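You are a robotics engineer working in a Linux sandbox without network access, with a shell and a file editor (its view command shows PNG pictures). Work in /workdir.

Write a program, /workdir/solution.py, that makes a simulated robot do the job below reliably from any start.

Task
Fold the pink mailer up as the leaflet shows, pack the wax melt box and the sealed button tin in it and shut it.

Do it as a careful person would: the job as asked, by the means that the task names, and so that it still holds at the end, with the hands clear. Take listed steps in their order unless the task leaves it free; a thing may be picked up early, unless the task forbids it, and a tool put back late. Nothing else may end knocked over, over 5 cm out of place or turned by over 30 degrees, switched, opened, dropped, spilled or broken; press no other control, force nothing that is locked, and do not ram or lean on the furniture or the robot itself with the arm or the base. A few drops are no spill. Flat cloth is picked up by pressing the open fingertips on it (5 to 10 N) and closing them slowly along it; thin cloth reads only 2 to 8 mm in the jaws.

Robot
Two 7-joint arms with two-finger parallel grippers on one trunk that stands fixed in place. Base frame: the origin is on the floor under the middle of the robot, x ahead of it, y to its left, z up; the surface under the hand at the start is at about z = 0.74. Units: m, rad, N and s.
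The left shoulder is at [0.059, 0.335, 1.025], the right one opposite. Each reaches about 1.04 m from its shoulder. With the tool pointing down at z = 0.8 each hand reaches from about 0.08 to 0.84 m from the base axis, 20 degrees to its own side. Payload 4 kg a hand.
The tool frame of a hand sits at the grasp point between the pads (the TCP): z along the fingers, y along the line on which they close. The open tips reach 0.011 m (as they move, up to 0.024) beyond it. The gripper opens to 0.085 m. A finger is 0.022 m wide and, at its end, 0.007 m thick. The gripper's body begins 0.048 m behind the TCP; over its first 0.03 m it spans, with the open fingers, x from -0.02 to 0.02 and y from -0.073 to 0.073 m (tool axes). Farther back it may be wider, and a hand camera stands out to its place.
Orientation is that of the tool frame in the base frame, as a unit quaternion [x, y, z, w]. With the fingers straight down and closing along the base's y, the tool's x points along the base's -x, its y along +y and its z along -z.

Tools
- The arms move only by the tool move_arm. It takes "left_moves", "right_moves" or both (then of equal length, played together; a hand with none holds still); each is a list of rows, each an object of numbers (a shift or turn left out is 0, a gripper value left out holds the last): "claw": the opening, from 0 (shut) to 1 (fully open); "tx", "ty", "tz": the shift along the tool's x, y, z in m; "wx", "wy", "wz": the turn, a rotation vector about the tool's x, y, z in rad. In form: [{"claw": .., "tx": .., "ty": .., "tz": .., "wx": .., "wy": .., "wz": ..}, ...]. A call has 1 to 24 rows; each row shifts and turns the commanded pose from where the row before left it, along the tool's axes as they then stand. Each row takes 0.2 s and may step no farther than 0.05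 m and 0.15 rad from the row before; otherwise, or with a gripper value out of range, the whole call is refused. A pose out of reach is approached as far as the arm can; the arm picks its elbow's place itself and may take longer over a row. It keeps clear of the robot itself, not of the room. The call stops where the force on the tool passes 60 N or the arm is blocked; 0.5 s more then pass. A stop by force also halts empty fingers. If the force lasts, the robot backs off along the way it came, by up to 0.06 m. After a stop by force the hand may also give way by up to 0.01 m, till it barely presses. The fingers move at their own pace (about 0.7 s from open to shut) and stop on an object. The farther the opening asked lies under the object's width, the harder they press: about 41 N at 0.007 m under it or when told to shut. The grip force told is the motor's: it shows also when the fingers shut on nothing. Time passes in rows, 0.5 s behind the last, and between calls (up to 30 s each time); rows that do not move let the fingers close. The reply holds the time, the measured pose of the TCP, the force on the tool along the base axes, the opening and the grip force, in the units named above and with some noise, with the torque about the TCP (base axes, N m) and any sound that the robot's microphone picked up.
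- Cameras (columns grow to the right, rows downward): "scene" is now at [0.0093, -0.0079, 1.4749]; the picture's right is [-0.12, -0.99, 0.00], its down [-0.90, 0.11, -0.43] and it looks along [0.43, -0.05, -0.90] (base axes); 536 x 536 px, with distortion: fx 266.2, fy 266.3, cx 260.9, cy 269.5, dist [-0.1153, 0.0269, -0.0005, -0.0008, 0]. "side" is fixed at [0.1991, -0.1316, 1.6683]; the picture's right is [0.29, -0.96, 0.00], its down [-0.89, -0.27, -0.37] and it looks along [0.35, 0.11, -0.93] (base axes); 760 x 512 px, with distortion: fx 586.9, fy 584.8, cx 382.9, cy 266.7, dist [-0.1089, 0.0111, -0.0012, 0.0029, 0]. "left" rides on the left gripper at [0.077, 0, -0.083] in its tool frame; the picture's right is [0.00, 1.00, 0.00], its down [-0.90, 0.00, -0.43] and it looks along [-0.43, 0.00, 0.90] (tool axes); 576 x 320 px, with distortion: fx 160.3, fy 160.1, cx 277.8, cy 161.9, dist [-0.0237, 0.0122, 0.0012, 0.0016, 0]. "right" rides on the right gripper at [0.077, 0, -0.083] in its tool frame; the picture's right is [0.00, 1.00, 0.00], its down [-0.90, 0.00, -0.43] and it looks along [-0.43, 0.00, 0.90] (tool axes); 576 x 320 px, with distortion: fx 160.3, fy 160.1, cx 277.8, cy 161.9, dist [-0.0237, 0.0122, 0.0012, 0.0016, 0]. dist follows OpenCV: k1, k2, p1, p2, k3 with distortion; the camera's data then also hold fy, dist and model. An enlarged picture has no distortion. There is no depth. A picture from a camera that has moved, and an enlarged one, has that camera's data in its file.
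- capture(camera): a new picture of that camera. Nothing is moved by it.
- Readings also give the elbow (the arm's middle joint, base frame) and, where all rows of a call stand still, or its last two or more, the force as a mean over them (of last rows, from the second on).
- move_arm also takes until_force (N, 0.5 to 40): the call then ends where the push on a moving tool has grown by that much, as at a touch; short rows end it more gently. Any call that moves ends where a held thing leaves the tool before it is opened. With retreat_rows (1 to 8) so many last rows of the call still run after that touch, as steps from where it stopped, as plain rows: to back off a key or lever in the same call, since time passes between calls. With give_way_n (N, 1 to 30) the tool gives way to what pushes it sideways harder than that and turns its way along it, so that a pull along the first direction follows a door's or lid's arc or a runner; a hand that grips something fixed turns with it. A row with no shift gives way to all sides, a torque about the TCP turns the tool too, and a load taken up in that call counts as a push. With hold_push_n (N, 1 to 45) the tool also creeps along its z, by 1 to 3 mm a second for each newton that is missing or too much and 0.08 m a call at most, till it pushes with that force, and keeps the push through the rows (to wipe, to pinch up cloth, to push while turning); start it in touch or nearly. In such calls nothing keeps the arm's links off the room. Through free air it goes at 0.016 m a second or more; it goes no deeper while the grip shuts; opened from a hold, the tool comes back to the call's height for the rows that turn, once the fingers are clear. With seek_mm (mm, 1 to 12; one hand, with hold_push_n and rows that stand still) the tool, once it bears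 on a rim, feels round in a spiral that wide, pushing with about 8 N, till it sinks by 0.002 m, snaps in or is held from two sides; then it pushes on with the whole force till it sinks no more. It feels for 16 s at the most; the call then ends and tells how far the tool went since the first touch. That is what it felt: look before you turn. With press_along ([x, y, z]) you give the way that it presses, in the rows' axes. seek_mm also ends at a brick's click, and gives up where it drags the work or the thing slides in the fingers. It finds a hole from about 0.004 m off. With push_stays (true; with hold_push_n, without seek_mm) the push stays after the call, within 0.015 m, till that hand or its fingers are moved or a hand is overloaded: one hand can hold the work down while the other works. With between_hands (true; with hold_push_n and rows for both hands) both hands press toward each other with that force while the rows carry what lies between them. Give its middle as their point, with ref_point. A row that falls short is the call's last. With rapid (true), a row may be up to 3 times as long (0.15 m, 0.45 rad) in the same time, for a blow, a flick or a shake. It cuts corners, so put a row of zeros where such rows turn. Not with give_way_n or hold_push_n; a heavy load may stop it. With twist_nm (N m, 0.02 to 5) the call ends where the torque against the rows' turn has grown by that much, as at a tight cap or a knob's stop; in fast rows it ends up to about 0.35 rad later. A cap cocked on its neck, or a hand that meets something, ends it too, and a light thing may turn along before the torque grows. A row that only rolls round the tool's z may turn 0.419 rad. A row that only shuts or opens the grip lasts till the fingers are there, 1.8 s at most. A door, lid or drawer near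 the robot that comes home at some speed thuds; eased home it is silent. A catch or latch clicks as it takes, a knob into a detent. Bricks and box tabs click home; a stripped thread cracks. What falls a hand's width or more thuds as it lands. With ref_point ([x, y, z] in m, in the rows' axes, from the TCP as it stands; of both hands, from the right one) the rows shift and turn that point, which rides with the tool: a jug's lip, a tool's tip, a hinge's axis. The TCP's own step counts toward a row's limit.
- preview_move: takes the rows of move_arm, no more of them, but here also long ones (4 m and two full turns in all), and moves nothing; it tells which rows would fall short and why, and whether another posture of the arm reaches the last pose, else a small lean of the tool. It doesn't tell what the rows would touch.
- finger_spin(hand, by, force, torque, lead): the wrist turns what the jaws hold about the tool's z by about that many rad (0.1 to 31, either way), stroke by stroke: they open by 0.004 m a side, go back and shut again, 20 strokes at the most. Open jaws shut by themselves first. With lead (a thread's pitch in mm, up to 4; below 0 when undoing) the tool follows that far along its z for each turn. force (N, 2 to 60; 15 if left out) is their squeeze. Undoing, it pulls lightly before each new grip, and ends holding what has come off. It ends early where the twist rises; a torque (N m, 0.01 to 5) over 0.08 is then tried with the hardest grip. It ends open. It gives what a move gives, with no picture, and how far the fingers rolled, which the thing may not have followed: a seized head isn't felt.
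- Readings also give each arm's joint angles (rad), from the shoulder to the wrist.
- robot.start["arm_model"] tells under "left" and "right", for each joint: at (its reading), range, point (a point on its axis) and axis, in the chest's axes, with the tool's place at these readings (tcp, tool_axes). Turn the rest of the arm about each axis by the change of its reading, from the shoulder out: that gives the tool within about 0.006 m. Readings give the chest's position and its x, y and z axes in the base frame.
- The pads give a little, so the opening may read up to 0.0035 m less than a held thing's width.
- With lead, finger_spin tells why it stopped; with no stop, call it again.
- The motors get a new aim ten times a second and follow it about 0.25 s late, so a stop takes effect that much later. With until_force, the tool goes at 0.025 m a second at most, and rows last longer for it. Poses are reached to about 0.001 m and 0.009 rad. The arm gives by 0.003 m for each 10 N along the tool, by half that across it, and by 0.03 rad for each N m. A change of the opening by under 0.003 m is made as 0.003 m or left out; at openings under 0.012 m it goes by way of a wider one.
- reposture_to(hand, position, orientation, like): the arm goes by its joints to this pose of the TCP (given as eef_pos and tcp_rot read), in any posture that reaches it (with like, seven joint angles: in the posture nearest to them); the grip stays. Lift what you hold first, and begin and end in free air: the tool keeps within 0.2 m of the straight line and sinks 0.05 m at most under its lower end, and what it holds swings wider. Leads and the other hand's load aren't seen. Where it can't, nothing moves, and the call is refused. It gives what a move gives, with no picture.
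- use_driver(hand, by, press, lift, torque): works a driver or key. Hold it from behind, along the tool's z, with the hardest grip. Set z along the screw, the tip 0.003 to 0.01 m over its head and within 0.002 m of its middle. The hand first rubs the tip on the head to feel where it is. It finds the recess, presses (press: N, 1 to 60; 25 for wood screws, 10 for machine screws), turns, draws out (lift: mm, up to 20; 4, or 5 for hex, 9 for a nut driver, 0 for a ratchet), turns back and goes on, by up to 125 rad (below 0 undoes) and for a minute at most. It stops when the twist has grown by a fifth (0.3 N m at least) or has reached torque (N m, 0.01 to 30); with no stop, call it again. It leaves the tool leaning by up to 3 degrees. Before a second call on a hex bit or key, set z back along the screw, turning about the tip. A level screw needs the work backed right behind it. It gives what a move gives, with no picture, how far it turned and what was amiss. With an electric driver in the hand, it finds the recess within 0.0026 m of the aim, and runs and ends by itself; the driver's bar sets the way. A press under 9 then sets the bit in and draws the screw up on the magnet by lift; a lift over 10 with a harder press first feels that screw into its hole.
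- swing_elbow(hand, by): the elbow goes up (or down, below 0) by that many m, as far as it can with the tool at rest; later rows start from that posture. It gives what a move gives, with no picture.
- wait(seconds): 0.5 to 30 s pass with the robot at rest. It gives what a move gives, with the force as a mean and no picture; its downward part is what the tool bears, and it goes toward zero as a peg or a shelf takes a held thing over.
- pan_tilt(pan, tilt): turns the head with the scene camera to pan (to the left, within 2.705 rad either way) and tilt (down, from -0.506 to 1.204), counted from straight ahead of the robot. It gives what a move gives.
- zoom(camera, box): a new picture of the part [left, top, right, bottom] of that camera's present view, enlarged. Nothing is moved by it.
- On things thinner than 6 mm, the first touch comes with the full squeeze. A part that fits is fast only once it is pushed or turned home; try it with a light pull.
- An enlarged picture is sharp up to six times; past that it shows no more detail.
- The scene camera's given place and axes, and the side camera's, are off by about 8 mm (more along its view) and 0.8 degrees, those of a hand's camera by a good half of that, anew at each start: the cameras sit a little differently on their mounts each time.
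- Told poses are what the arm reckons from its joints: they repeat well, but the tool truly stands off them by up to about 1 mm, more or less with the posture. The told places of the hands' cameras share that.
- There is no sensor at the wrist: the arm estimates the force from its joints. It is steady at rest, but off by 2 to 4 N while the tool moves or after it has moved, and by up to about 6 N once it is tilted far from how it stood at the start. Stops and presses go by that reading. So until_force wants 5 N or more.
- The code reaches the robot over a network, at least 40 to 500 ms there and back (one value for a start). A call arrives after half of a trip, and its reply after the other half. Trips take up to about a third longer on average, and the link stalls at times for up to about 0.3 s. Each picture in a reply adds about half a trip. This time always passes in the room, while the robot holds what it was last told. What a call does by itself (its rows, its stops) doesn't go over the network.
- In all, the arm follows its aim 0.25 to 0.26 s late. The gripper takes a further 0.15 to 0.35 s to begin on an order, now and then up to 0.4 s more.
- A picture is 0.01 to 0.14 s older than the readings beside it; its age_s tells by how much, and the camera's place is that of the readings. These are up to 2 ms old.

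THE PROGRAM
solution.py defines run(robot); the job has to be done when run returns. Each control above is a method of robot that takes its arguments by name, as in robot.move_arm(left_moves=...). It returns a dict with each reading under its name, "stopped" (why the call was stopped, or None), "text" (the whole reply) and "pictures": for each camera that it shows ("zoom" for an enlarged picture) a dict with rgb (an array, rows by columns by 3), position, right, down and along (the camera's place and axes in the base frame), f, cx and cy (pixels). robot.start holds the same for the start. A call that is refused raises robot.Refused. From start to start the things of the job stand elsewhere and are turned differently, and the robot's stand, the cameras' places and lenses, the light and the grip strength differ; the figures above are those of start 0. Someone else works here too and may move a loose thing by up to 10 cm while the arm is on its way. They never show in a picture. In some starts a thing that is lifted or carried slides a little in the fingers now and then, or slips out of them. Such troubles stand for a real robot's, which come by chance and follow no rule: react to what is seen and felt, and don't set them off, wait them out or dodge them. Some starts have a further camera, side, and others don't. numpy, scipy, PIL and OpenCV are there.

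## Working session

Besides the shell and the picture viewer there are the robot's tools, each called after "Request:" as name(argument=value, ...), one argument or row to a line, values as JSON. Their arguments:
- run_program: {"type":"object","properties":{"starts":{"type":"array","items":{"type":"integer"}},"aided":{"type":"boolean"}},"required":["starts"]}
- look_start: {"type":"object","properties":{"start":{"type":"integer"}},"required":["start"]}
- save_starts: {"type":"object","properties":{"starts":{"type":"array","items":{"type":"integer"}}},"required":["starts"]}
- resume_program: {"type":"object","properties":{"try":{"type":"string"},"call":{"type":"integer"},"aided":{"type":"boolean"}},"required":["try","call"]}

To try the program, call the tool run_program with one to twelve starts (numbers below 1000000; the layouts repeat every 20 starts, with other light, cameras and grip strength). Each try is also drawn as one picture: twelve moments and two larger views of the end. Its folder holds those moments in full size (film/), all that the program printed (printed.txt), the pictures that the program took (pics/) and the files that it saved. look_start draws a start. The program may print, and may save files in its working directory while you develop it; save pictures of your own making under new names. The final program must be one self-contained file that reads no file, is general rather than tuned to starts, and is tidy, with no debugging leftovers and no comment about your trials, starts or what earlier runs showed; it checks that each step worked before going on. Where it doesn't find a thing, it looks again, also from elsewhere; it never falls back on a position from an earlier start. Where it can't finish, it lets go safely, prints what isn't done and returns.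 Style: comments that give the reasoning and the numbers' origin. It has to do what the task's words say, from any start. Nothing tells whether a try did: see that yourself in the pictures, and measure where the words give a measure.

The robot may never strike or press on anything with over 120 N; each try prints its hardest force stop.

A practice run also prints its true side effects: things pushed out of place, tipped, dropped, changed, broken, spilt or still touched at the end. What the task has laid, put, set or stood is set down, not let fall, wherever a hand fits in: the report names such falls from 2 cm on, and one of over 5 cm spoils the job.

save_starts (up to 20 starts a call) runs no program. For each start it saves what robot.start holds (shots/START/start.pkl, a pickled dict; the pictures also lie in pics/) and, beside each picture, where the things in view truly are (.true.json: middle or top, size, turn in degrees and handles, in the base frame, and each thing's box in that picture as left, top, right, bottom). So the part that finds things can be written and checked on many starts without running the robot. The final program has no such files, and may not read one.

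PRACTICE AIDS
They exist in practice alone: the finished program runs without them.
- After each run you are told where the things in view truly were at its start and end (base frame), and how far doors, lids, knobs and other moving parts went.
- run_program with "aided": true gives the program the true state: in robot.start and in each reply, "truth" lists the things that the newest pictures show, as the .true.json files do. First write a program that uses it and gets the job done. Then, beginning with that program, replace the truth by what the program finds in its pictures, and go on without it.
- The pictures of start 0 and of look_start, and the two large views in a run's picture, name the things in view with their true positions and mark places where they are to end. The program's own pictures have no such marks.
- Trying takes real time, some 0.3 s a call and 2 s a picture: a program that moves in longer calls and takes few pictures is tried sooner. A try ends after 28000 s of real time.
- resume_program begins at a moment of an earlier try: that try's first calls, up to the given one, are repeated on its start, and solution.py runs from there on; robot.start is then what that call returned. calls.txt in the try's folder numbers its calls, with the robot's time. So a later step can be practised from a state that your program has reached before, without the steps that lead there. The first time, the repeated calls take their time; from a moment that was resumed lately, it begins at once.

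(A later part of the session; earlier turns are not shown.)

Request:
run_program(
  starts=[0,16,17,26,27,22,29,35,36,38,33,39],
  aided=true,
)

```text
start 0: the program ran to its end; ended at 970 s after 435 calls; force stops 0; side effects: none; picture: runs/048_start0/film.png
truly, at the start (base frame, m): pink mailer middle [0.445, -0.039, 0.741], turned -104.0 degrees; wax melt box middle [0.638, 0.145, 0.748], turned -112.0 degrees; pink mailer inside top [0.449, -0.04, 0.743], turned -104.0 degrees; sealed button tin middle [0.599, -0.323, 0.748], turned -141.0 degrees; pink mailer right back ear middle [0.5, -0.168, 0.741], turned to 0.0 degrees (shut 90.0, open 0.0); pink mailer right inner wall middle [0.399, -0.231, 0.741], turned to 0.0 degrees (shut 90.0, open 0.0); pink mailer right wall top middle [0.407, -0.196, 0.741], turned to 0.0 degrees (shut 90.0, open 0.0); pink mailer right outer wall middle [0.416, -0.161, 0.741], turned to -0.0 degrees (shut 90.0, open 0.0); pink mailer right lid wing middle [0.584, -0.181, 0.741], turned to 0.0 degrees (shut 90.0, open 0.0); pink mailer right front ear middle [0.338, -0.129, 0.741], turned to -0.0 degrees (shut 90.0, open 0.0); pink mailer back wall middle [0.528, -0.059, 0.741], turned to -0.0 degrees (shut 90.0, open 0.0); pink mailer left inner wall middle [0.492, 0.153, 0.741], turned to 0.0 degrees (shut 90.0, open 0.0); pink mailer left wall top middle [0.484, 0.118, 0.741], turned to 0.0 degrees (shut 90.0, open 0.0); pink mailer left front ear middle [0.391, 0.091, 0.741], turned to -0.0 degrees (shut 90.0, open 0.0); pink mailer lid middle [0.609, -0.079, 0.741], turned to -0.0 degrees (shut 90.0, open 0.0); pink mailer left outer wall middle [0.475, 0.084, 0.741], turned to -0.0 degrees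 (shut 90.0, open 0.0)
truly, at the end (base frame, m): pink mailer middle [0.454, 0.0, 0.741], turned -90.0 degrees; wax melt box middle [0.454, 0.041, 0.751], turned -180.0 degrees; pink mailer inside top [0.458, 0.0, 0.743], turned -90.0 degrees; sealed button tin middle [0.453, -0.018, 0.751], turned -114.0 degrees; corrugated card layer middle [0.429, 0.362, 0.754], turned -90.0 degrees; pink viola blotter middle [0.346, 0.362, 0.754], turned -90.0 degrees; ribbed drying rack middle [0.47, 0.362, 0.746], turned -90.0 degrees; blue daisy blotter middle [0.512, 0.362, 0.754], turned -90.0 degrees; corrugated card layer middle [0.595, 0.362, 0.754], turned -90.0 degrees; flower press base middle [0.492, 0.57, 0.772], turned -90.0 degrees; pink mailer right lid wing middle [0.493, -0.081, 0.861], turned to 92.3 degrees (shut 90.0, open 0.0); pink mailer left lid wing middle [0.494, 0.081, 0.861], turned to 92.0 degrees (shut 90.0, open 0.0); brass wing nut middle [0.598, 0.498, 0.757], turned -90.0 degrees; pink mailer right wall top middle [0.453, -0.09, 0.806], turned to 92.8 degrees (shut 90.0, open 0.0); pink mailer left wall top middle [0.454, 0.09, 0.806], turned to 93.7 degrees (shut 90.0, open 0.0); steel washer middle [0.598, 0.545, 0.756], turned -90.0 degrees
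truly, parts that move: pink mailer right back ear turns from 90 (shut) to 0 (open) degrees: 0 at the start, -61.3 to 168.1 on the way, 89.5 at the end; pink mailer right inner wall turns from 90 (shut) to 0 (open) degrees: 0 at the start, 0 to 110.3 on the way, 86.6 at the end; pink mailer right wall top turns from 90 (shut) to 0 (open) degrees: 0 at the start, 0 to 99.5 on the way, 92.8 at the end; pink mailer right outer wall turns from 90 (shut) to 0 (open) degrees: -0 at the start, -0 to 90.4 on the way, 89.6 at the end; pink mailer right lid wing turns from 90 (shut) to 0 (open) degrees: 0 at the start, -5.1 to 172 on the way, 92.3 at the end; pink mailer right front ear turns from 90 (shut) to 0 (open) degrees: -0 at the start, -7.1 to 169.1 on the way, 89.5 at the end; pink mailer back wall turns from 90 (shut) to 0 (open) degrees: -0 at the start, -0.4 to 157.1 on the way, 89.3 at the end; pink mailer left inner wall turns from 90 (shut) to 0 (open) degrees: 0 at the start, 0 to 111 on the way, 85.6 at the end
shut the lid: the lid has not stayed shut
shut the lid: the lid has not stayed open
shut the lid: the lid has not stayed open
shut the lid: the lid has not stayed open
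Not done: shut the lid

start 16: the program ran to its end; ended at 896 s after 449 calls; force stops 0; side effects: none; picture: runs/048_start16/film.png
truly, at the start (base frame, m): pink mailer middle [0.39, 0.067, 0.741], turned -102.0 degrees; wax melt box middle [0.455, 0.369, 0.748], turned 107.0 degrees; pink mailer inside top [0.394, 0.066, 0.743], turned -102.0 degrees; sealed button tin middle [0.501, -0.154, 0.748], turned 51.0 degrees; pink mailer right lid wing middle [0.532, -0.072, 0.741], turned to 0.0 degrees (shut 90.0, open 0.0); pink mailer right back ear middle [0.448, -0.061, 0.741], turned to 0.0 degrees (shut 90.0, open 0.0); pink mailer left inner wall middle [0.431, 0.26, 0.741], turned to 0.0 degrees (shut 90.0, open 0.0); corrugated card layer middle [0.545, 0.562, 0.754], turned -90.0 degrees; pink mailer left wall top middle [0.424, 0.226, 0.741], turned to 0.0 degrees (shut 90.0, open 0.0); pink mailer right inner wall middle [0.348, -0.125, 0.741], turned to 0.0 degrees (shut 90.0, open 0.0); pink mailer right wall top middle [0.356, -0.091, 0.741], turned to 0.0 degrees (shut 90.0, open 0.0); blue daisy blotter middle [0.462, 0.562, 0.754], turned -90.0 degrees; pink mailer right outer wall middle [0.363, -0.056, 0.741], turned to -0.0 degrees (shut 90.0, open 0.0); pink mailer lid middle [0.554, 0.032, 0.741], turned to -0.0 degrees (shut 90.0, open 0.0); pink mailer tuck flap middle [0.632, 0.015, 0.741], turned to -0.0 degrees (shut 90.0, open 0.0); pink mailer back wall middle [0.473, 0.049, 0.741], turned to -0.0 degrees (shut 90.0, open 0.0)
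truly, at the end (base frame, m): pink mailer middle [0.458, -0.001, 0.741], turned -91.0 degrees; wax melt box middle [0.457, 0.038, 0.751], turned 0.0 degrees; pink mailer inside top [0.462, -0.002, 0.743], turned -91.0 degrees; sealed button tin middle [0.457, -0.021, 0.751], turned 133.0 degrees; brass v letter middle [0.54, -0.377, 0.754], turned -90.0 degrees; brass k letter middle [0.54, -0.427, 0.754], turned -90.0 degrees; corrugated card layer middle [0.379, 0.562, 0.754], turned -90.0 degrees; ribbed drying rack middle [0.421, 0.562, 0.746], turned -90.0 degrees; blue daisy blotter middle [0.462, 0.562, 0.754], turned -90.0 degrees; pink viola blotter middle [0.296, 0.562, 0.754], turned -90.0 degrees; pink mailer right lid wing middle [0.495, -0.097, 0.859], turned to 57.0 degrees (shut 90.0, open 0.0); brass diamond ornament middle [0.606, -0.377, 0.754], turned -90.0 degrees; brass e letter middle [0.606, -0.427, 0.754], turned -90.0 degrees; pink mailer left lid wing middle [0.493, 0.08, 0.86], turned to 90.1 degrees (shut 90.0, open 0.0); corrugated card layer middle [0.545, 0.562, 0.754], turned -90.0 degrees; pink mailer right wall top middle [0.457, -0.092, 0.806], turned to 92.9 degrees (shut 90.0, open 0.0)
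truly, parts that move: pink mailer right lid wing turns from 90 (shut) to 0 (open) degrees: 0 at the start, -5.9 to 172 on the way, 57 at the end; pink mailer right back ear turns from 90 (shut) to 0 (open) degrees: 0 at the start, -44 to 166.4 on the way, 89.5 at the end; pink mailer left inner wall turns from 90 (shut) to 0 (open) degrees: 0 at the start, 0 to 110.3 on the way, 86.3 at the end; pink mailer left wall top turns from 90 (shut) to 0 (open) degrees: 0 at the start, -0.1 to 94.2 on the way, 93.1 at the end; pink mailer right inner wall turns from 90 (shut) to 0 (open) degrees: 0 at the start, -0.7 to 109.4 on the way, 86.5 at the end; pink mailer right wall top turns from 90 (shut) to 0 (open) degrees: 0 at the start, -0.4 to 99.5 on the way, 92.9 at the end; pink mailer right outer wall turns from 90 (shut) to 0 (open) degrees: -0 at the start, -0 to 90.4 on the way, 89.6 at the end; pink mailer lid turns from 90 (shut) to 0 (open) degrees: -0 at the start, -49.9 to 86.5 on the way, -6.5 at the end
shut the lid: the lid has not stayed shut
shut the lid: the lid has not stayed open
shut the lid: the lid has not stayed open
shut the lid: the lid has not stayed open
Not done: shut the lid

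start 17: the program ran to its end; ended at 860 s after 445 calls; force stops 0; side effects: none; picture: runs/048_start17/film.png
truly, at the start (base frame, m): pink mailer middle [0.437, 0.087, 0.741], turned -67.0 degrees; wax melt box middle [0.661, 0.339, 0.748], turned -176.0 degrees; pink mailer inside top [0.441, 0.088, 0.743], turned -67.0 degrees; sealed button tin middle [0.482, -0.255, 0.748], turned -166.0 degrees; pink mailer right inner wall middle [0.513, -0.095, 0.741], turned to 0.0 degrees (shut 90.0, open 0.0); pink mailer right wall top middle [0.5, -0.062, 0.741], turned to 0.0 degrees (shut 90.0, open 0.0); pink mailer right outer wall middle [0.486, -0.029, 0.741], turned to -0.0 degrees (shut 90.0, open 0.0); pink mailer right front ear middle [0.404, -0.05, 0.741], turned to -0.0 degrees (shut 90.0, open 0.0); pink mailer right back ear middle [0.558, 0.015, 0.741], turned to 0.0 degrees (shut 90.0, open 0.0); pink mailer left back ear middle [0.47, 0.224, 0.741], turned to 0.0 degrees (shut 90.0, open 0.0); pink mailer right lid wing middle [0.633, 0.055, 0.741], turned to 0.0 degrees (shut 90.0, open 0.0); pink mailer left lid wing middle [0.551, 0.25, 0.741], turned to 0.0 degrees (shut 90.0, open 0.0); pink mailer left wall top middle [0.374, 0.236, 0.741], turned to 0.0 degrees (shut 90.0, open 0.0); pink mailer left inner wall middle [0.36, 0.269, 0.741], turned to 0.0 degrees (shut 90.0, open 0.0); pink mailer left outer wall middle [0.388, 0.203, 0.741], turned to -0.0 degrees (shut 90.0, open 0.0); pink mailer front wall middle [0.359, 0.054, 0.741], turned to -0.0 degrees (shut 90.0, open 0.0)
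truly, at the end (base frame, m): pink mailer middle [0.457, -0.001, 0.741], turned -91.0 degrees; wax melt box middle [0.458, 0.04, 0.751], turned 0.0 degrees; pink mailer inside top [0.461, -0.001, 0.743], turned -91.0 degrees; sealed button tin middle [0.456, -0.02, 0.751], turned -161.0 degrees; pink viola blotter middle [0.396, 0.512, 0.754], turned -90.0 degrees; corrugated card layer middle [0.479, 0.512, 0.754], turned -90.0 degrees; ribbed drying rack middle [0.521, 0.512, 0.746], turned -90.0 degrees; blue daisy blotter middle [0.562, 0.512, 0.754], turned -90.0 degrees; pink mailer right lid wing middle [0.494, -0.082, 0.861], turned to 93.1 degrees (shut 90.0, open 0.0); pink mailer left lid wing middle [0.496, 0.08, 0.861], turned to 91.1 degrees (shut 90.0, open 0.0); pink mailer right wall top middle [0.456, -0.091, 0.806], turned to 92.6 degrees (shut 90.0, open 0.0); pink mailer left wall top middle [0.458, 0.089, 0.806], turned to 93.8 degrees (shut 90.0, open 0.0); brass v letter middle [0.64, -0.427, 0.754], turned -90.0 degrees; brass k letter middle [0.64, -0.477, 0.754], turned -90.0 degrees; pink mailer right front ear middle [0.427, -0.091, 0.772], turned to 89.5 degrees (shut 90.0, open 0.0); pink mailer right outer wall middle [0.456, -0.095, 0.774], turned to 89.6 degrees (shut 90.0, open 0.0)
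truly, parts that move: pink mailer right inner wall turns from 90 (shut) to 0 (open) degrees: 0 at the start, 0 to 99.4 on the way, 86.8 at the end; pink mailer right wall top turns from 90 (shut) to 0 (open) degrees: 0 at the start, 0 to 99.4 on the way, 92.6 at the end; pink mailer right outer wall turns from 90 (shut) to 0 (open) degrees: -0 at the start, -0 to 90.4 on the way, 89.6 at the end; pink mailer right front ear turns from 90 (shut) to 0 (open) degrees: -0 at the start, -5 to 168.3 on the way, 89.5 at the end; pink mailer right back ear turns from 90 (shut) to 0 (open) degrees: 0 at the start, -71.1 to 169.1 on the way, 89.5 at the end; pink mailer left back ear turns from 90 (shut) to 0 (open) degrees: 0 at the start, -39 to 167.1 on the way, 89.5 at the end; pink mailer right lid wing turns from 90 (shut) to 0 (open) degrees: 0 at the start, -4.3 to 172 on the way, 93.1 at the end; pink mailer left lid wing turns from 90 (shut) to 0 (open) degrees: 0 at the start, 0 to 172 on the way, 91.1 at the end
shut the lid: the lid has not stayed shut
shut the lid: the lid has not stayed open
shut the lid: the lid has not stayed open
shut the lid: the lid has not stayed open
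Not done: shut the lid

start 26: the program ran to its end; ended at 669 s after 357 calls; force stops 0; side effects: none; picture: runs/048_start26/film.png
truly, at the start (base frame, m): pink mailer middle [0.438, 0.03, 0.741], turned -75.0 degrees; wax melt box middle [0.508, 0.25, 0.748], turned -140.0 degrees; pink mailer inside top [0.442, 0.031, 0.743], turned -75.0 degrees; sealed button tin middle [0.485, -0.26, 0.748], turned 30.0 degrees; pink mailer right inner wall middle [0.489, -0.16, 0.741], turned to 0.0 degrees (shut 90.0, open 0.0); pink mailer right wall top middle [0.48, -0.126, 0.741], turned to 0.0 degrees (shut 90.0, open 0.0); pink mailer right outer wall middle [0.471, -0.091, 0.741], turned to -0.0 degrees (shut 90.0, open 0.0); pink mailer right back ear middle [0.548, -0.057, 0.741], turned to 0.0 degrees (shut 90.0, open 0.0); pink mailer right front ear middle [0.387, -0.101, 0.741], turned to -0.0 degrees (shut 90.0, open 0.0); pink mailer left outer wall middle [0.405, 0.152, 0.741], turned to -0.0 degrees (shut 90.0, open 0.0); pink mailer left wall top middle [0.395, 0.187, 0.741], turned to 0.0 degrees (shut 90.0, open 0.0); pink mailer right lid wing middle [0.628, -0.028, 0.741], turned to 0.0 degrees (shut 90.0, open 0.0); pink mailer left back ear middle [0.489, 0.161, 0.741], turned to 0.0 degrees (shut 90.0, open 0.0); pink mailer left inner wall middle [0.386, 0.221, 0.741], turned to 0.0 degrees (shut 90.0, open 0.0); pink mailer left front ear middle [0.327, 0.118, 0.741], turned to -0.0 degrees (shut 90.0, open 0.0); pink mailer left lid wing middle [0.572, 0.177, 0.741], turned to 0.0 degrees (shut 90.0, open 0.0)
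truly, at the end (base frame, m): pink mailer middle [0.456, 0.0, 0.741], turned -90.0 degrees; wax melt box middle [0.458, 0.041, 0.751], turned 180.0 degrees; pink mailer inside top [0.46, 0.0, 0.743], turned -90.0 degrees; sealed button tin middle [0.456, -0.017, 0.751], turned 43.0 degrees; pink viola blotter middle [0.346, 0.412, 0.754], turned -90.0 degrees; corrugated card layer middle [0.429, 0.412, 0.754], turned -90.0 degrees; ribbed drying rack middle [0.47, 0.412, 0.746], turned -90.0 degrees; blue daisy blotter middle [0.512, 0.412, 0.754], turned -90.0 degrees; corrugated card layer middle [0.595, 0.412, 0.754], turned -90.0 degrees; brass v letter middle [0.59, -0.527, 0.754], turned -90.0 degrees; pink mailer right wall top middle [0.456, -0.09, 0.806], turned to 92.8 degrees (shut 90.0, open 0.0); pink mailer left wall top middle [0.457, 0.091, 0.806], turned to 91.6 degrees (shut 90.0, open 0.0); flower press base middle [0.492, 0.62, 0.772], turned -90.0 degrees; brass wing nut middle [0.598, 0.548, 0.757], turned -90.0 degrees; pink mailer left front ear middle [0.427, 0.091, 0.773], turned to 89.5 degrees (shut 90.0, open 0.0); pink mailer right front ear middle [0.426, -0.09, 0.773], turned to 89.5 degrees (shut 90.0, open 0.0)
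truly, parts that move: pink mailer right inner wall turns from 90 (shut) to 0 (open) degrees: 0 at the start, 0 to 102.9 on the way, 86.5 at the end; pink mailer right wall top turns from 90 (shut) to 0 (open) degrees: 0 at the start, 0 to 99.5 on the way, 92.8 at the end; pink mailer right outer wall turns from 90 (shut) to 0 (open) degrees: -0 at the start, -0 to 90.4 on the way, 89.6 at the end; pink mailer right back ear turns from 90 (shut) to 0 (open) degrees: 0 at the start, -48.6 to 169.9 on the way, 89.5 at the end; pink mailer right front ear turns from 90 (shut) to 0 (open) degrees: -0 at the start, -6 to 164.8 on the way, 89.5 at the end; pink mailer left outer wall turns from 90 (shut) to 0 (open) degrees: -0 at the start, -1.2 to 90.4 on the way, 89.6 at the end; pink mailer left wall top turns from 90 (shut) to 0 (open) degrees: 0 at the start, 0 to 91.8 on the way, 91.6 at the end; pink mailer right lid wing turns from 90 (shut) to 0 (open) degrees: 0 at the start, -4.6 to 171 on the way, 91.2 at the end
done

start 27: the program ran to its end; ended at 814 s after 377 calls; force stops 0; side effects: none; picture: runs/048_start27/film.png
truly, at the start (base frame, m): pink mailer middle [0.403, 0.038, 0.741], turned -83.0 degrees; wax melt box middle [0.443, 0.327, 0.748], turned 121.0 degrees; pink mailer inside top [0.407, 0.039, 0.743], turned -83.0 degrees; sealed button tin middle [0.58, -0.164, 0.748], turned 47.0 degrees; pink mailer left inner wall middle [0.38, 0.234, 0.741], turned to 0.0 degrees (shut 90.0, open 0.0); pink mailer left lid wing middle [0.557, 0.163, 0.741], turned to 0.0 degrees (shut 90.0, open 0.0); corrugated card layer middle [0.545, 0.562, 0.754], turned -90.0 degrees; pink mailer left back ear middle [0.472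, 0.16, 0.741], turned to 0.0 degrees (shut 90.0, open 0.0); blue daisy blotter middle [0.462, 0.562, 0.754], turned -90.0 degrees; pink mailer left wall top middle [0.384, 0.199, 0.741], turned to 0.0 degrees (shut 90.0, open 0.0); pink mailer right wall top middle [0.422, -0.122, 0.741], turned to 0.0 degrees (shut 90.0, open 0.0); pink mailer right outer wall middle [0.417, -0.087, 0.741], turned to -0.0 degrees (shut 90.0, open 0.0); ribbed drying rack middle [0.421, 0.562, 0.746], turned -90.0 degrees; pink mailer right inner wall middle [0.426, -0.157, 0.741], turned to 0.0 degrees (shut 90.0, open 0.0); pink mailer left outer wall middle [0.388, 0.163, 0.741], turned to -0.0 degrees (shut 90.0, open 0.0); pink mailer right back ear middle [0.499, -0.064, 0.741], turned to 0.0 degrees (shut 90.0, open 0.0)
truly, at the end (base frame, m): pink mailer middle [0.451, 0.0, 0.741], turned -91.0 degrees; wax melt box middle [0.454, 0.034, 0.751], turned 0.0 degrees; sealed button tin middle [0.452, -0.019, 0.751], turned 45.0 degrees; brass v letter middle [0.54, -0.377, 0.754], turned -90.0 degrees; brass k letter middle [0.54, -0.427, 0.754], turned -90.0 degrees; corrugated card layer middle [0.379, 0.562, 0.754], turned -90.0 degrees; ribbed drying rack middle [0.421, 0.562, 0.746], turned -90.0 degrees; blue daisy blotter middle [0.462, 0.562, 0.754], turned -90.0 degrees; pink viola blotter middle [0.296, 0.562, 0.754], turned -90.0 degrees; brass diamond ornament middle [0.606, -0.377, 0.754], turned -90.0 degrees; brass e letter middle [0.606, -0.427, 0.754], turned -90.0 degrees; corrugated card layer middle [0.545, 0.562, 0.754], turned -90.0 degrees; pink mailer right wall top middle [0.45, -0.091, 0.806], turned to 92.5 degrees (shut 90.0, open 0.0); pink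 mailer left wall top middle [0.452, 0.09, 0.806], turned to 93.4 degrees (shut 90.0, open 0.0); green type tray middle [0.625, -0.402, 0.744], turned -90.0 degrees; pink mailer right front ear middle [0.421, -0.09, 0.773], turned to 89.5 degrees (shut 90.0, open 0.0)
truly, parts that move: pink mailer left inner wall turns from 90 (shut) to 0 (open) degrees: 0 at the start, 0 to 110.8 on the way, 85.9 at the end; pink mailer left lid wing turns from 90 (shut) to 0 (open) degrees: 0 at the start, 0 to 172 on the way, 92.2 at the end; pink mailer left back ear turns from 90 (shut) to 0 (open) degrees: 0 at the start, -20.1 to 168.1 on the way, 89.5 at the end; pink mailer left wall top turns from 90 (shut) to 0 (open) degrees: 0 at the start, 0 to 94.6 on the way, 93.4 at the end; pink mailer right wall top turns from 90 (shut) to 0 (open) degrees: 0 at the start, 0 to 99.6 on the way, 92.5 at the end; pink mailer right outer wall turns from 90 (shut) to 0 (open) degrees: -0 at the start, -0 to 90.4 on the way, 89.6 at the end; pink mailer right inner wall turns from 90 (shut) to 0 (open) degrees: 0 at the start, 0 to 110.3 on the way, 86.8 at the end; pink mailer left outer wall turns from 90 (shut) to 0 (open) degrees: -0 at the start, -1.7 to 90.5 on the way, 89.6 at the end
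done

start 22: the program ran to its end; ended at 713 s after 362 calls; force stops 0; side effects: none; picture: runs/048_start22/film.png
truly, at the start (base frame, m): pink mailer middle [0.449, 0.051, 0.741], turned -105.0 degrees; wax melt box middle [0.614, 0.274, 0.748], turned 165.0 degrees; pink mailer inside top [0.453, 0.05, 0.743], turned -105.0 degrees; sealed button tin middle [0.666, -0.204, 0.748], turned -160.0 degrees; pink mailer left inner wall middle [0.502, 0.241, 0.741], turned to 0.0 degrees (shut 90.0, open 0.0); pink mailer left wall top middle [0.492, 0.207, 0.741], turned to 0.0 degrees (shut 90.0, open 0.0); pink mailer left outer wall middle [0.483, 0.172, 0.741], turned to -0.0 degrees (shut 90.0, open 0.0); pink mailer left front ear middle [0.399, 0.182, 0.741], turned to -0.0 degrees (shut 90.0, open 0.0); pink mailer left back ear middle [0.56, 0.138, 0.741], turned to 0.0 degrees (shut 90.0, open 0.0); pink mailer right back ear middle [0.5, -0.08, 0.741], turned to 0.0 degrees (shut 90.0, open 0.0); pink mailer right lid wing middle [0.583, -0.096, 0.741], turned to 0.0 degrees (shut 90.0, open 0.0); pink mailer right inner wall middle [0.397, -0.139, 0.741], turned to 0.0 degrees (shut 90.0, open 0.0); pink mailer right wall top middle [0.406, -0.105, 0.741], turned to 0.0 degrees (shut 90.0, open 0.0); pink mailer right outer wall middle [0.416, -0.07, 0.741], turned to -0.0 degrees (shut 90.0, open 0.0); pink mailer front wall middle [0.368, 0.074, 0.741], turned to -0.0 degrees (shut 90.0, open 0.0); pink mailer left lid wing middle [0.64, 0.108, 0.741], turned to 0.0 degrees (shut 90.0, open 0.0)
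truly, at the end (base frame, m): pink mailer middle [0.454, 0.003, 0.741], turned -90.0 degrees; wax melt box middle [0.456, 0.044, 0.751], turned 2.0 degrees; pink mailer inside top [0.458, 0.003, 0.743], turned -90.0 degrees; sealed button tin middle [0.455, -0.016, 0.751], turned -141.0 degrees; pink viola blotter middle [0.396, 0.512, 0.754], turned -90.0 degrees; corrugated card layer middle [0.479, 0.512, 0.754], turned -90.0 degrees; ribbed drying rack middle [0.521, 0.512, 0.746], turned -90.0 degrees; blue daisy blotter middle [0.562, 0.512, 0.754], turned -90.0 degrees; pink mailer left wall top middle [0.454, 0.093, 0.806], turned to 93.1 degrees (shut 90.0, open 0.0); pink mailer right wall top middle [0.454, -0.087, 0.806], turned to 92.1 degrees (shut 90.0, open 0.0); brass v letter middle [0.64, -0.427, 0.754], turned -90.0 degrees; brass k letter middle [0.64, -0.477, 0.754], turned -90.0 degrees; pink mailer left front ear middle [0.424, 0.093, 0.773], turned to 89.5 degrees (shut 90.0, open 0.0); pink mailer left outer wall middle [0.454, 0.097, 0.774], turned to 89.6 degrees (shut 90.0, open 0.0); pink mailer right front ear middle [0.425, -0.087, 0.773], turned to 89.5 degrees (shut 90.0, open 0.0); pink mailer right outer wall middle [0.454, -0.09, 0.774], turned to 89.6 degrees (shut 90.0, open 0.0)
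truly, parts that move: pink mailer left inner wall turns from 90 (shut) to 0 (open) degrees: 0 at the start, 0 to 107 on the way, 86.3 at the end; pink mailer left wall top turns from 90 (shut) to 0 (open) degrees: 0 at the start, 0 to 99.3 on the way, 93.1 at the end; pink mailer left outer wall turns from 90 (shut) to 0 (open) degrees: -0 at the start, -1.7 to 90.4 on the way, 89.6 at the end; pink mailer left front ear turns from 90 (shut) to 0 (open) degrees: -0 at the start, -4.7 to 167.7 on the way, 89.5 at the end; pink mailer left back ear turns from 90 (shut) to 0 (open) degrees: 0 at the start, -41.8 to 170 on the way, 89.5 at the end; pink mailer right back ear turns from 90 (shut) to 0 (open) degrees: 0 at the start, -74.7 to 171.1 on the way, 89.5 at the end; pink mailer right lid wing turns from 90 (shut) to 0 (open) degrees: 0 at the start, -5.6 to 172 on the way, 90.7 at the end; pink mailer right inner wall turns from 90 (shut) to 0 (open) degrees: 0 at the start, 0 to 107.9 on the way, 87.3 at the end
pack the wax melt box: it slipped out of the fingers
pack the wax melt box: it slipped out of the fingers
done

start 29: the program ran to its end; ended at 743 s after 409 calls; force stops 0; side effects: none; picture: runs/048_start29/film.png
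truly, at the start (base frame, m): pink mailer middle [0.468, -0.027, 0.741], turned 39.0 degrees; wax melt box middle [0.608, 0.234, 0.748], turned 159.0 degrees; pink mailer inside top [0.465, -0.024, 0.743], turned 39.0 degrees; sealed button tin middle [0.584, -0.243, 0.748], turned -40.0 degrees; pink mailer left front ear middle [0.433, -0.163, 0.741], turned to -0.0 degrees (shut 90.0, open 0.0); pink mailer front wall middle [0.522, -0.093, 0.741], turned to 0.0 degrees (shut 90.0, open 0.0); pink mailer left outer wall middle [0.37, -0.107, 0.741], turned to -0.0 degrees (shut 90.0, open 0.0); pink mailer left wall top middle [0.343, -0.13, 0.741], turned to 0.0 degrees (shut 90.0, open 0.0); pink mailer left inner wall middle [0.315, -0.152, 0.741], turned to 0.0 degrees (shut 90.0, open 0.0); pink mailer right front ear middle [0.608, -0.02, 0.741], turned to -0.0 degrees (shut 90.0, open 0.0); pink mailer right lid wing middle [0.443, 0.17, 0.741], turned to 0.0 degrees (shut 90.0, open 0.0); pink mailer left back ear middle [0.328, -0.034, 0.741], turned to 0.0 degrees (shut 90.0, open 0.0); brass v letter middle [0.54, -0.477, 0.754], turned -90.0 degrees; pink mailer right back ear middle [0.503, 0.109, 0.741], turned to 0.0 degrees (shut 90.0, open 0.0); pink mailer back wall middle [0.414, 0.039, 0.741], turned to -0.0 degrees (shut 90.0, open 0.0); pink mailer right outer wall middle [0.566, 0.053, 0.741], turned to -0.0 degrees (shut 90.0, open 0.0)
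truly, at the end (base frame, m): pink mailer middle [0.455, 0.001, 0.741], turned -90.0 degrees; wax melt box middle [0.452, 0.041, 0.751], turned 1.0 degrees; pink mailer inside top [0.459, 0.001, 0.743], turned -90.0 degrees; sealed button tin middle [0.453, -0.019, 0.751], turned -27.0 degrees; corrugated card layer middle [0.379, 0.462, 0.754], turned -90.0 degrees; ribbed drying rack middle [0.421, 0.462, 0.746], turned -90.0 degrees; blue daisy blotter middle [0.462, 0.462, 0.754], turned -90.0 degrees; pink viola blotter middle [0.296, 0.462, 0.754], turned -90.0 degrees; corrugated card layer middle [0.545, 0.462, 0.754], turned -90.0 degrees; brass v letter middle [0.54, -0.477, 0.754], turned -90.0 degrees; brass k letter middle [0.54, -0.527, 0.754], turned -90.0 degrees; pink mailer left lid wing middle [0.532, 0.107, 0.85], turned to 1.1 degrees (shut 90.0, open 0.0); pink mailer right lid wing middle [0.533, -0.105, 0.85], turned to -1.4 degrees (shut 90.0, open 0.0); brass diamond ornament middle [0.606, -0.477, 0.754], turned -90.0 degrees; pink mailer left wall top middle [0.455, 0.091, 0.806], turned to 92.8 degrees (shut 90.0, open 0.0); pink mailer right wall top middle [0.455, -0.089, 0.806], turned to 92.8 degrees (shut 90.0, open 0.0)
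truly, parts that move: pink mailer left front ear turns from 90 (shut) to 0 (open) degrees: -0 at the start, -4.9 to 171.4 on the way, 89.5 at the end; pink mailer front wall turns from 90 (shut) to 0 (open) degrees: 0 at the start, 0 to 137.2 on the way, 89.9 at the end; pink mailer left outer wall turns from 90 (shut) to 0 (open) degrees: -0 at the start, -1.9 to 90.4 on the way, 89.6 at the end; pink mailer left wall top turns from 90 (shut) to 0 (open) degrees: 0 at the start, 0 to 99.2 on the way, 92.8 at the end; pink mailer left inner wall turns from 90 (shut) to 0 (open) degrees: 0 at the start, 0 to 104.9 on the way, 86.5 at the end; pink mailer right front ear turns from 90 (shut) to 0 (open) degrees: -0 at the start, -4.9 to 170.2 on the way, 89.5 at the end; pink mailer right lid wing turns from 90 (shut) to 0 (open) degrees: 0 at the start, -6.6 to 4.5 on the way, -1.4 at the end; pink mailer left back ear turns from 90 (shut) to 0 (open) degrees: 0 at the start, -37.5 to 166.9 on the way, 89.5 at the end
crease the flap: the flap has not stayed bent
crease the flap: the flap has not stayed bent
crease the flap: the flap has not stayed bent
crease the flap: the flap has not stayed bent
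Not done: crease the flap

start 35: the program ran to its end; ended at 935 s after 427 calls; force stops 0; side effects: none; picture: runs/048_start35/film.png
truly, at the start (base frame, m): pink mailer middle [0.528, 0.032, 0.741], turned -115.0 degrees; wax melt box middle [0.719, 0.203, 0.748], turned -75.0 degrees; pink mailer inside top [0.532, 0.03, 0.743], turned -115.0 degrees; sealed button tin middle [0.621, -0.288, 0.748], turned 56.0 degrees; pink mailer right lid wing middle [0.636, -0.136, 0.741], turned to 0.0 degrees (shut 90.0, open 0.0); pink mailer right back ear middle [0.556, -0.106, 0.741], turned to 0.0 degrees (shut 90.0, open 0.0); pink mailer right inner wall middle [0.444, -0.147, 0.741], turned to 0.0 degrees (shut 90.0, open 0.0); pink mailer right wall top middle [0.459, -0.115, 0.741], turned to 0.0 degrees (shut 90.0, open 0.0); pink mailer right outer wall middle [0.475, -0.082, 0.741], turned to -0.0 degrees (shut 90.0, open 0.0); pink mailer lid middle [0.681, -0.04, 0.741], turned to -0.0 degrees (shut 90.0, open 0.0); pink mailer back wall middle [0.605, -0.005, 0.741], turned to -0.0 degrees (shut 90.0, open 0.0); pink mailer tuck flap middle [0.753, -0.074, 0.741], turned to -0.0 degrees (shut 90.0, open 0.0); pink mailer right front ear middle [0.404, -0.035, 0.741], turned to -0.0 degrees (shut 90.0, open 0.0); brass v letter middle [0.64, -0.577, 0.754], turned -90.0 degrees; pink viola blotter middle [0.396, 0.362, 0.754], turned -90.0 degrees; flower press base middle [0.542, 0.57, 0.772], turned -90.0 degrees
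truly, at the end (base frame, m): pink mailer middle [0.454, 0.002, 0.741], turned -90.0 degrees; wax melt box middle [0.455, 0.042, 0.751], turned -180.0 degrees; pink mailer inside top [0.458, 0.002, 0.743], turned -90.0 degrees; sealed button tin middle [0.454, -0.018, 0.751], turned 81.0 degrees; pink viola blotter middle [0.396, 0.362, 0.754], turned -90.0 degrees; corrugated card layer middle [0.479, 0.362, 0.754], turned -90.0 degrees; ribbed drying rack middle [0.52, 0.362, 0.746], turned -90.0 degrees; blue daisy blotter middle [0.562, 0.362, 0.754], turned -90.0 degrees; pink mailer left lid wing middle [0.494, 0.082, 0.861], turned to 92.1 degrees (shut 90.0, open 0.0); pink mailer right lid wing middle [0.493, -0.08, 0.861], turned to 91.2 degrees (shut 90.0, open 0.0); pink mailer left wall top middle [0.454, 0.092, 0.806], turned to 93.8 degrees (shut 90.0, open 0.0); pink mailer right wall top middle [0.453, -0.089, 0.806], turned to 92.9 degrees (shut 90.0, open 0.0); flower press base middle [0.542, 0.57, 0.772], turned -90.0 degrees; corrugated card layer middle [0.645, 0.362, 0.754], turned -90.0 degrees; pink mailer left front ear middle [0.425, 0.092, 0.772], turned to 89.5 degrees (shut 90.0, open 0.0); pink mailer left outer wall middle [0.454, 0.095, 0.774], turned to 89.6 degrees (shut 90.0, open 0.0)
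truly, parts that move: pink mailer right lid wing turns from 90 (shut) to 0 (open) degrees: 0 at the start, -5.1 to 172 on the way, 91.2 at the end; pink mailer right back ear turns from 90 (shut) to 0 (open) degrees: 0 at the start, -69.8 to 172 on the way, 89.5 at the end; pink mailer right inner wall turns from 90 (shut) to 0 (open) degrees: 0 at the start, 0 to 100.2 on the way, 86.5 at the end; pink mailer right wall top turns from 90 (shut) to 0 (open) degrees: 0 at the start, 0 to 99.5 on the way, 92.9 at the end; pink mailer right outer wall turns from 90 (shut) to 0 (open) degrees: -0 at the start, -0 to 90.4 on the way, 89.6 at the end; pink mailer lid turns from 90 (shut) to 0 (open) degrees: -0 at the start, -58.5 to 86.6 on the way, -10.7 at the end; pink mailer back wall turns from 90 (shut) to 0 (open) degrees: -0 at the start, -0.3 to 159.8 on the way, 89.4 at the end; pink mailer tuck flap turns from 90 (shut) to 0 (open) degrees: -0 at the start, -0 to 111.3 on the way, 45.2 at the end
shut the lid: the lid has not stayed shut
shut the lid: the lid has not stayed open
shut the lid: the lid has not stayed open
shut the lid: the lid has not stayed open
Not done: shut the lid

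start 36: the program ran to its end; ended at 912 s after 445 calls; force stops 0; side effects: none; picture: runs/048_start36/film.png
truly, at the start (base frame, m): pink mailer middle [0.39, 0.067, 0.741], turned -102.0 degrees; wax melt box middle [0.455, 0.369, 0.748], turned 107.0 degrees; pink mailer inside top [0.394, 0.067, 0.743], turned -102.0 degrees; sealed button tin middle [0.501, -0.154, 0.748], turned 51.0 degrees; pink mailer right lid wing middle [0.532, -0.072, 0.741], turned to 0.0 degrees (shut 90.0, open 0.0); pink mailer right back ear middle [0.448, -0.061, 0.741], turned to 0.0 degrees (shut 90.0, open 0.0); pink mailer lid middle [0.554, 0.032, 0.741], turned to -0.0 degrees (shut 90.0, open 0.0); pink mailer left inner wall middle [0.431, 0.26, 0.741], turned to 0.0 degrees (shut 90.0, open 0.0); pink mailer tuck flap middle [0.632, 0.015, 0.741], turned to -0.0 degrees (shut 90.0, open 0.0); pink mailer back wall middle [0.473, 0.05, 0.741], turned to -0.0 degrees (shut 90.0, open 0.0); pink mailer left wall top middle [0.424, 0.226, 0.741], turned to 0.0 degrees (shut 90.0, open 0.0); pink mailer right outer wall middle [0.363, -0.056, 0.741], turned to -0.0 degrees (shut 90.0, open 0.0); pink mailer right wall top middle [0.356, -0.091, 0.741], turned to 0.0 degrees (shut 90.0, open 0.0); pink mailer right inner wall middle [0.348, -0.125, 0.741], turned to 0.0 degrees (shut 90.0, open 0.0); pink mailer left outer wall middle [0.416, 0.191, 0.741], turned to -0.0 degrees (shut 90.0, open 0.0); pink mailer left back ear middle [0.495, 0.16, 0.741], turned to 0.0 degrees (shut 90.0, open 0.0)
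truly, at the end (base frame, m): pink mailer middle [0.453, -0.002, 0.741], turned -89.0 degrees; wax melt box middle [0.451, 0.033, 0.751], turned 1.0 degrees; pink mailer inside top [0.457, -0.001, 0.743], turned -89.0 degrees; sealed button tin middle [0.452, -0.019, 0.751], turned 136.0 degrees; brass v letter middle [0.54, -0.377, 0.754], turned -90.0 degrees; brass k letter middle [0.54, -0.427, 0.754], turned -90.0 degrees; corrugated card layer middle [0.379, 0.562, 0.754], turned -90.0 degrees; blue daisy blotter middle [0.462, 0.562, 0.754], turned -90.0 degrees; ribbed drying rack middle [0.42, 0.562, 0.746], turned -90.0 degrees; pink viola blotter middle [0.296, 0.562, 0.754], turned -90.0 degrees; brass diamond ornament middle [0.606, -0.377, 0.754], turned -90.0 degrees; brass e letter middle [0.606, -0.427, 0.754], turned -90.0 degrees; pink mailer right lid wing middle [0.494, -0.083, 0.861], turned to 91.1 degrees (shut 90.0, open 0.0); pink mailer left lid wing middle [0.492, 0.08, 0.861], turned to 91.6 degrees (shut 90.0, open 0.0); corrugated card layer middle [0.545, 0.562, 0.754], turned -90.0 degrees; pink mailer right wall top middle [0.454, -0.092, 0.806], turned to 92.8 degrees (shut 90.0, open 0.0)
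truly, parts that move: pink mailer right lid wing turns from 90 (shut) to 0 (open) degrees: 0 at the start, -5.4 to 172 on the way, 91.1 at the end; pink mailer right back ear turns from 90 (shut) to 0 (open) degrees: 0 at the start, -69.9 to 169.4 on the way, 89.5 at the end; pink mailer lid turns from 90 (shut) to 0 (open) degrees: -0 at the start, -58.4 to 86.5 on the way, -11.3 at the end; pink mailer left inner wall turns from 90 (shut) to 0 (open) degrees: 0 at the start, 0 to 99.3 on the way, 85.4 at the end; pink mailer tuck flap turns from 90 (shut) to 0 (open) degrees: -0 at the start, -0.3 to 109.4 on the way, 43.6 at the end; pink mailer back wall turns from 90 (shut) to 0 (open) degrees: -0 at the start, -0.4 to 159.8 on the way, 89.7 at the end; pink mailer left wall top turns from 90 (shut) to 0 (open) degrees: 0 at the start, 0 to 99.1 on the way, 93.9 at the end; pink mailer right outer wall turns from 90 (shut) to 0 (open) degrees: -0 at the start, -0 to 90.4 on the way, 89.6 at the end
shut the lid: the lid has not stayed shut
shut the lid: the lid has not stayed open
shut the lid: the lid has not stayed open
shut the lid: the lid has not stayed open
Not done: shut the lid

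start 38: the program ran to its end; ended at 904 s after 425 calls; force stops 0; side effects: none; picture: runs/048_start38/film.png
truly, at the start (base frame, m): pink mailer middle [0.457, 0.015, 0.741], turned -83.0 degrees; wax melt box middle [0.66, 0.242, 0.748], turned -19.0 degrees; pink mailer inside top [0.461, 0.015, 0.743], turned -83.0 degrees; sealed button tin middle [0.617, -0.223, 0.748], turned -36.0 degrees; pink mailer left back ear middle [0.525, 0.137, 0.741], turned to 0.0 degrees (shut 90.0, open 0.0); pink mailer left wall top middle [0.436, 0.175, 0.741], turned to 0.0 degrees (shut 90.0, open 0.0); pink mailer left inner wall middle [0.432, 0.21, 0.741], turned to 0.0 degrees (shut 90.0, open 0.0); pink mailer left outer wall middle [0.441, 0.139, 0.741], turned to -0.0 degrees (shut 90.0, open 0.0); pink mailer right inner wall middle [0.482, -0.181, 0.741], turned to 0.0 degrees (shut 90.0, open 0.0); pink mailer left lid wing middle [0.61, 0.141, 0.741], turned to 0.0 degrees (shut 90.0, open 0.0); pink mailer right wall top middle [0.477, -0.146, 0.741], turned to 0.0 degrees (shut 90.0, open 0.0); pink mailer right outer wall middle [0.473, -0.11, 0.741], turned to -0.0 degrees (shut 90.0, open 0.0); pink mailer left front ear middle [0.36, 0.116, 0.741], turned to -0.0 degrees (shut 90.0, open 0.0); pink mailer right back ear middle [0.554, -0.087, 0.741], turned to 0.0 degrees (shut 90.0, open 0.0); pink mailer back wall middle [0.541, 0.025, 0.741], turned to -0.0 degrees (shut 90.0, open 0.0); pink mailer right front ear middle [0.388, -0.108, 0.741], turned to -0.0 degrees (shut 90.0, open 0.0)
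truly, at the end (base frame, m): pink mailer middle [0.451, 0.0, 0.741], turned -90.0 degrees; wax melt box middle [0.452, 0.043, 0.751], turned -180.0 degrees; pink mailer inside top [0.455, 0.0, 0.743], turned -90.0 degrees; sealed button tin middle [0.451, -0.018, 0.751], turned -18.0 degrees; pink viola blotter middle [0.346, 0.412, 0.754], turned -90.0 degrees; corrugated card layer middle [0.429, 0.412, 0.754], turned -90.0 degrees; ribbed drying rack middle [0.471, 0.412, 0.746], turned -90.0 degrees; blue daisy blotter middle [0.512, 0.412, 0.754], turned -90.0 degrees; corrugated card layer middle [0.595, 0.412, 0.754], turned -90.0 degrees; pink mailer right lid wing middle [0.489, -0.082, 0.861], turned to 90.8 degrees (shut 90.0, open 0.0); pink mailer left lid wing middle [0.491, 0.08, 0.861], turned to 94.3 degrees (shut 90.0, open 0.0); pink mailer right wall top middle [0.45, -0.09, 0.806], turned to 92.9 degrees (shut 90.0, open 0.0); pink mailer left wall top middle [0.452, 0.09, 0.806], turned to 94.1 degrees (shut 90.0, open 0.0); brass v letter middle [0.59, -0.527, 0.754], turned -90.0 degrees; flower press base middle [0.492, 0.62, 0.772], turned -90.0 degrees; brass wing nut middle [0.598, 0.548, 0.757], turned -90.0 degrees
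truly, parts that move: pink mailer left back ear turns from 90 (shut) to 0 (open) degrees: 0 at the start, -32.8 to 167.7 on the way, 89.5 at the end; pink mailer left wall top turns from 90 (shut) to 0 (open) degrees: 0 at the start, 0 to 99 on the way, 94.1 at the end; pink mailer left inner wall turns from 90 (shut) to 0 (open) degrees: 0 at the start, 0 to 99.9 on the way, 85.3 at the end; pink mailer left outer wall turns from 90 (shut) to 0 (open) degrees: -0 at the start, -1.2 to 90.4 on the way, 89.6 at the end; pink mailer right inner wall turns from 90 (shut) to 0 (open) degrees: 0 at the start, 0 to 110 on the way, 86.5 at the end; pink mailer left lid wing turns from 90 (shut) to 0 (open) degrees: 0 at the start, 0 to 172 on the way, 94.3 at the end; pink mailer right wall top turns from 90 (shut) to 0 (open) degrees: 0 at the start, 0 to 99.5 on the way, 92.9 at the end; pink mailer right outer wall turns from 90 (shut) to 0 (open) degrees: -0 at the start, -0 to 90.4 on the way, 89.6 at the end
shut the lid: the lid has not stayed shut
shut the lid: the lid has not stayed open
shut the lid: the lid has not stayed open
shut the lid: the lid has not stayed open
Not done: shut the lid

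start 33: the program ran to its end; ended at 768 s after 432 calls; force stops 0; side effects: none; picture: runs/048_start33/film.png
truly, at the start (base frame, m): pink mailer middle [0.371, -0.053, 0.741], turned -114.0 degrees; wax melt box middle [0.56, 0.224, 0.748], turned -100.0 degrees; pink mailer inside top [0.375, -0.055, 0.743], turned -114.0 degrees; sealed button tin middle [0.518, -0.306, 0.748], turned 82.0 degrees; pink mailer right lid wing middle [0.482, -0.218, 0.741], turned to 0.0 degrees (shut 90.0, open 0.0); pink mailer right back ear middle [0.402, -0.19, 0.741], turned to 0.0 degrees (shut 90.0, open 0.0); pink mailer left inner wall middle [0.451, 0.127, 0.741], turned to 0.0 degrees (shut 90.0, open 0.0); pink mailer left wall top middle [0.437, 0.095, 0.741], turned to 0.0 degrees (shut 90.0, open 0.0); pink mailer lid middle [0.525, -0.122, 0.741], turned to -0.0 degrees (shut 90.0, open 0.0); pink mailer left outer wall middle [0.423, 0.062, 0.741], turned to -0.0 degrees (shut 90.0, open 0.0); pink mailer tuck flap middle [0.598, -0.154, 0.741], turned to -0.0 degrees (shut 90.0, open 0.0); pink mailer left front ear middle [0.341, 0.084, 0.741], turned to -0.0 degrees (shut 90.0, open 0.0); pink mailer back wall middle [0.449, -0.088, 0.741], turned to -0.0 degrees (shut 90.0, open 0.0); pink mailer right wall top middle [0.306, -0.201, 0.741], turned to 0.0 degrees (shut 90.0, open 0.0); pink mailer right outer wall middle [0.32, -0.168, 0.741], turned to -0.0 degrees (shut 90.0, open 0.0); pink mailer right inner wall middle [0.291, -0.233, 0.741], turned to 0.0 degrees (shut 90.0, open 0.0)
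truly, at the end (base frame, m): pink mailer middle [0.46, 0.008, 0.741], turned -87.0 degrees; wax melt box middle [0.454, 0.052, 0.751], turned -175.0 degrees; pink mailer inside top [0.464, 0.009, 0.743], turned -87.0 degrees; sealed button tin middle [0.46, -0.01, 0.751], turned 107.0 degrees; corrugated card layer middle [0.379, 0.412, 0.754], turned -90.0 degrees; ribbed drying rack middle [0.421, 0.412, 0.746], turned -90.0 degrees; blue daisy blotter middle [0.462, 0.412, 0.754], turned -90.0 degrees; pink viola blotter middle [0.296, 0.412, 0.754], turned -90.0 degrees; corrugated card layer middle [0.545, 0.412, 0.754], turned -90.0 degrees; brass v letter middle [0.54, -0.527, 0.754], turned -90.0 degrees; pink mailer left lid wing middle [0.533, 0.119, 0.85], turned to 0.9 degrees (shut 90.0, open 0.0); brass wing nut middle [0.548, 0.548, 0.757], turned -90.0 degrees; pink mailer left wall top middle [0.455, 0.098, 0.806], turned to 92.6 degrees (shut 90.0, open 0.0); brass k letter middle [0.54, -0.577, 0.754], turned -90.0 degrees; flower press base middle [0.442, 0.62, 0.772], turned -90.0 degrees; pink mailer right lid wing middle [0.547, -0.093, 0.849], turned to -1.3 degrees (shut 90.0, open 0.0)
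truly, parts that move: pink mailer right lid wing turns from 90 (shut) to 0 (open) degrees: 0 at the start, -5.3 to 5 on the way, -1.3 at the end; pink mailer right back ear turns from 90 (shut) to 0 (open) degrees: 0 at the start, -69 to 169.2 on the way, 89.5 at the end; pink mailer left inner wall turns from 90 (shut) to 0 (open) degrees: 0 at the start, 0 to 104.9 on the way, 86.8 at the end; pink mailer left wall top turns from 90 (shut) to 0 (open) degrees: 0 at the start, 0 to 99.4 on the way, 92.6 at the end; pink mailer lid turns from 90 (shut) to 0 (open) degrees: -0 at the start, -57.6 to -0 on the way, -32.2 at the end; pink mailer left outer wall turns from 90 (shut) to 0 (open) degrees: -0 at the start, -0 to 90.4 on the way, 89.6 at the end; pink mailer tuck flap turns from 90 (shut) to 0 (open) degrees: -0 at the start, -0 to 111.4 on the way, 58.6 at the end; pink mailer left front ear turns from 90 (shut) to 0 (open) degrees: -0 at the start, -3.9 to 165.5 on the way, 89.5 at the end
pack the button tin: the fingers did not close on the button tin
crease the flap: the flap has not stayed bent
crease the flap: the flap has not stayed bent
crease the flap: the right hand does not hold the flap
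crease the flap: the right hand does not hold the flap
Not done: crease the flap

start 39: the program ran to its end; ended at 747 s after 383 calls; force stops 0; side effects: none; picture: runs/048_start39/film.png
truly, at the start (base frame, m): pink mailer middle [0.409, 0.027, 0.741], turned -87.0 degrees; wax melt box middle [0.651, 0.19, 0.748], turned -160.0 degrees; pink mailer inside top [0.413, 0.027, 0.743], turned -87.0 degrees; sealed button tin middle [0.527, -0.171, 0.748], turned -35.0 degrees; pink mailer right back ear middle [0.499, -0.081, 0.741], turned to 0.0 degrees (shut 90.0, open 0.0); pink mailer right lid wing middle [0.583, -0.07, 0.741], turned to 0.0 degrees (shut 90.0, open 0.0); pink mailer right inner wall middle [0.42, -0.17, 0.741], turned to 0.0 degrees (shut 90.0, open 0.0); pink mailer right wall top middle [0.418, -0.135, 0.741], turned to 0.0 degrees (shut 90.0, open 0.0); pink mailer left back ear middle [0.486, 0.144, 0.741], turned to 0.0 degrees (shut 90.0, open 0.0); pink mailer right outer wall middle [0.416, -0.099, 0.741], turned to -0.0 degrees (shut 90.0, open 0.0); pink mailer left inner wall middle [0.398, 0.224, 0.741], turned to 0.0 degrees (shut 90.0, open 0.0); pink mailer left wall top middle [0.4, 0.189, 0.741], turned to 0.0 degrees (shut 90.0, open 0.0); pink mailer left lid wing middle [0.571, 0.142, 0.741], turned to 0.0 degrees (shut 90.0, open 0.0); pink mailer left outer wall middle [0.402, 0.153, 0.741], turned to -0.0 degrees (shut 90.0, open 0.0); pink mailer back wall middle [0.494, 0.032, 0.741], turned to -0.0 degrees (shut 90.0, open 0.0); pink mailer lid middle [0.577, 0.036, 0.741], turned to -0.0 degrees (shut 90.0, open 0.0)
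truly, at the end (base frame, m): pink mailer middle [0.453, 0.002, 0.741], turned -90.0 degrees; wax melt box middle [0.454, 0.042, 0.751], turned 1.0 degrees; pink mailer inside top [0.457, 0.002, 0.743], turned -90.0 degrees; sealed button tin middle [0.454, -0.018, 0.751], turned -32.0 degrees; pink viola blotter middle [0.346, 0.412, 0.754], turned -90.0 degrees; corrugated card layer middle [0.429, 0.412, 0.754], turned -90.0 degrees; ribbed drying rack middle [0.471, 0.412, 0.746], turned -90.0 degrees; blue daisy blotter middle [0.512, 0.412, 0.754], turned -90.0 degrees; corrugated card layer middle [0.595, 0.412, 0.754], turned -90.0 degrees; pink mailer left wall top middle [0.452, 0.092, 0.806], turned to 93.1 degrees (shut 90.0, open 0.0); brass v letter middle [0.59, -0.527, 0.754], turned -90.0 degrees; pink mailer right wall top middle [0.453, -0.088, 0.806], turned to 90.5 degrees (shut 90.0, open 0.0); flower press base middle [0.492, 0.62, 0.772], turned -90.0 degrees; brass wing nut middle [0.598, 0.548, 0.757], turned -90.0 degrees; pink mailer left front ear middle [0.422, 0.092, 0.773], turned to 89.5 degrees (shut 90.0, open 0.0); pink mailer left outer wall middle [0.452, 0.096, 0.774], turned to 89.6 degrees (shut 90.0, open 0.0)
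truly, parts that move: pink mailer right back ear turns from 90 (shut) to 0 (open) degrees: 0 at the start, -70.4 to 172 on the way, 89.5 at the end; pink mailer right lid wing turns from 90 (shut) to 0 (open) degrees: 0 at the start, -4.7 to 172 on the way, 91.1 at the end; pink mailer right inner wall turns from 90 (shut) to 0 (open) degrees: 0 at the start, 0 to 108.2 on the way, 88.9 at the end; pink mailer right wall top turns from 90 (shut) to 0 (open) degrees: 0 at the start, 0 to 99.3 on the way, 90.5 at the end; pink mailer left back ear turns from 90 (shut) to 0 (open) degrees: 0 at the start, -38.8 to 171 on the way, 89.5 at the end; pink mailer right outer wall turns from 90 (shut) to 0 (open) degrees: -0 at the start, -0 to 90.4 on the way, 89.6 at the end; pink mailer left inner wall turns from 90 (shut) to 0 (open) degrees: 0 at the start, 0 to 102 on the way, 86.2 at the end; pink mailer left wall top turns from 90 (shut) to 0 (open) degrees: 0 at the start, 0 to 99.3 on the way, 93.1 at the end
done
```

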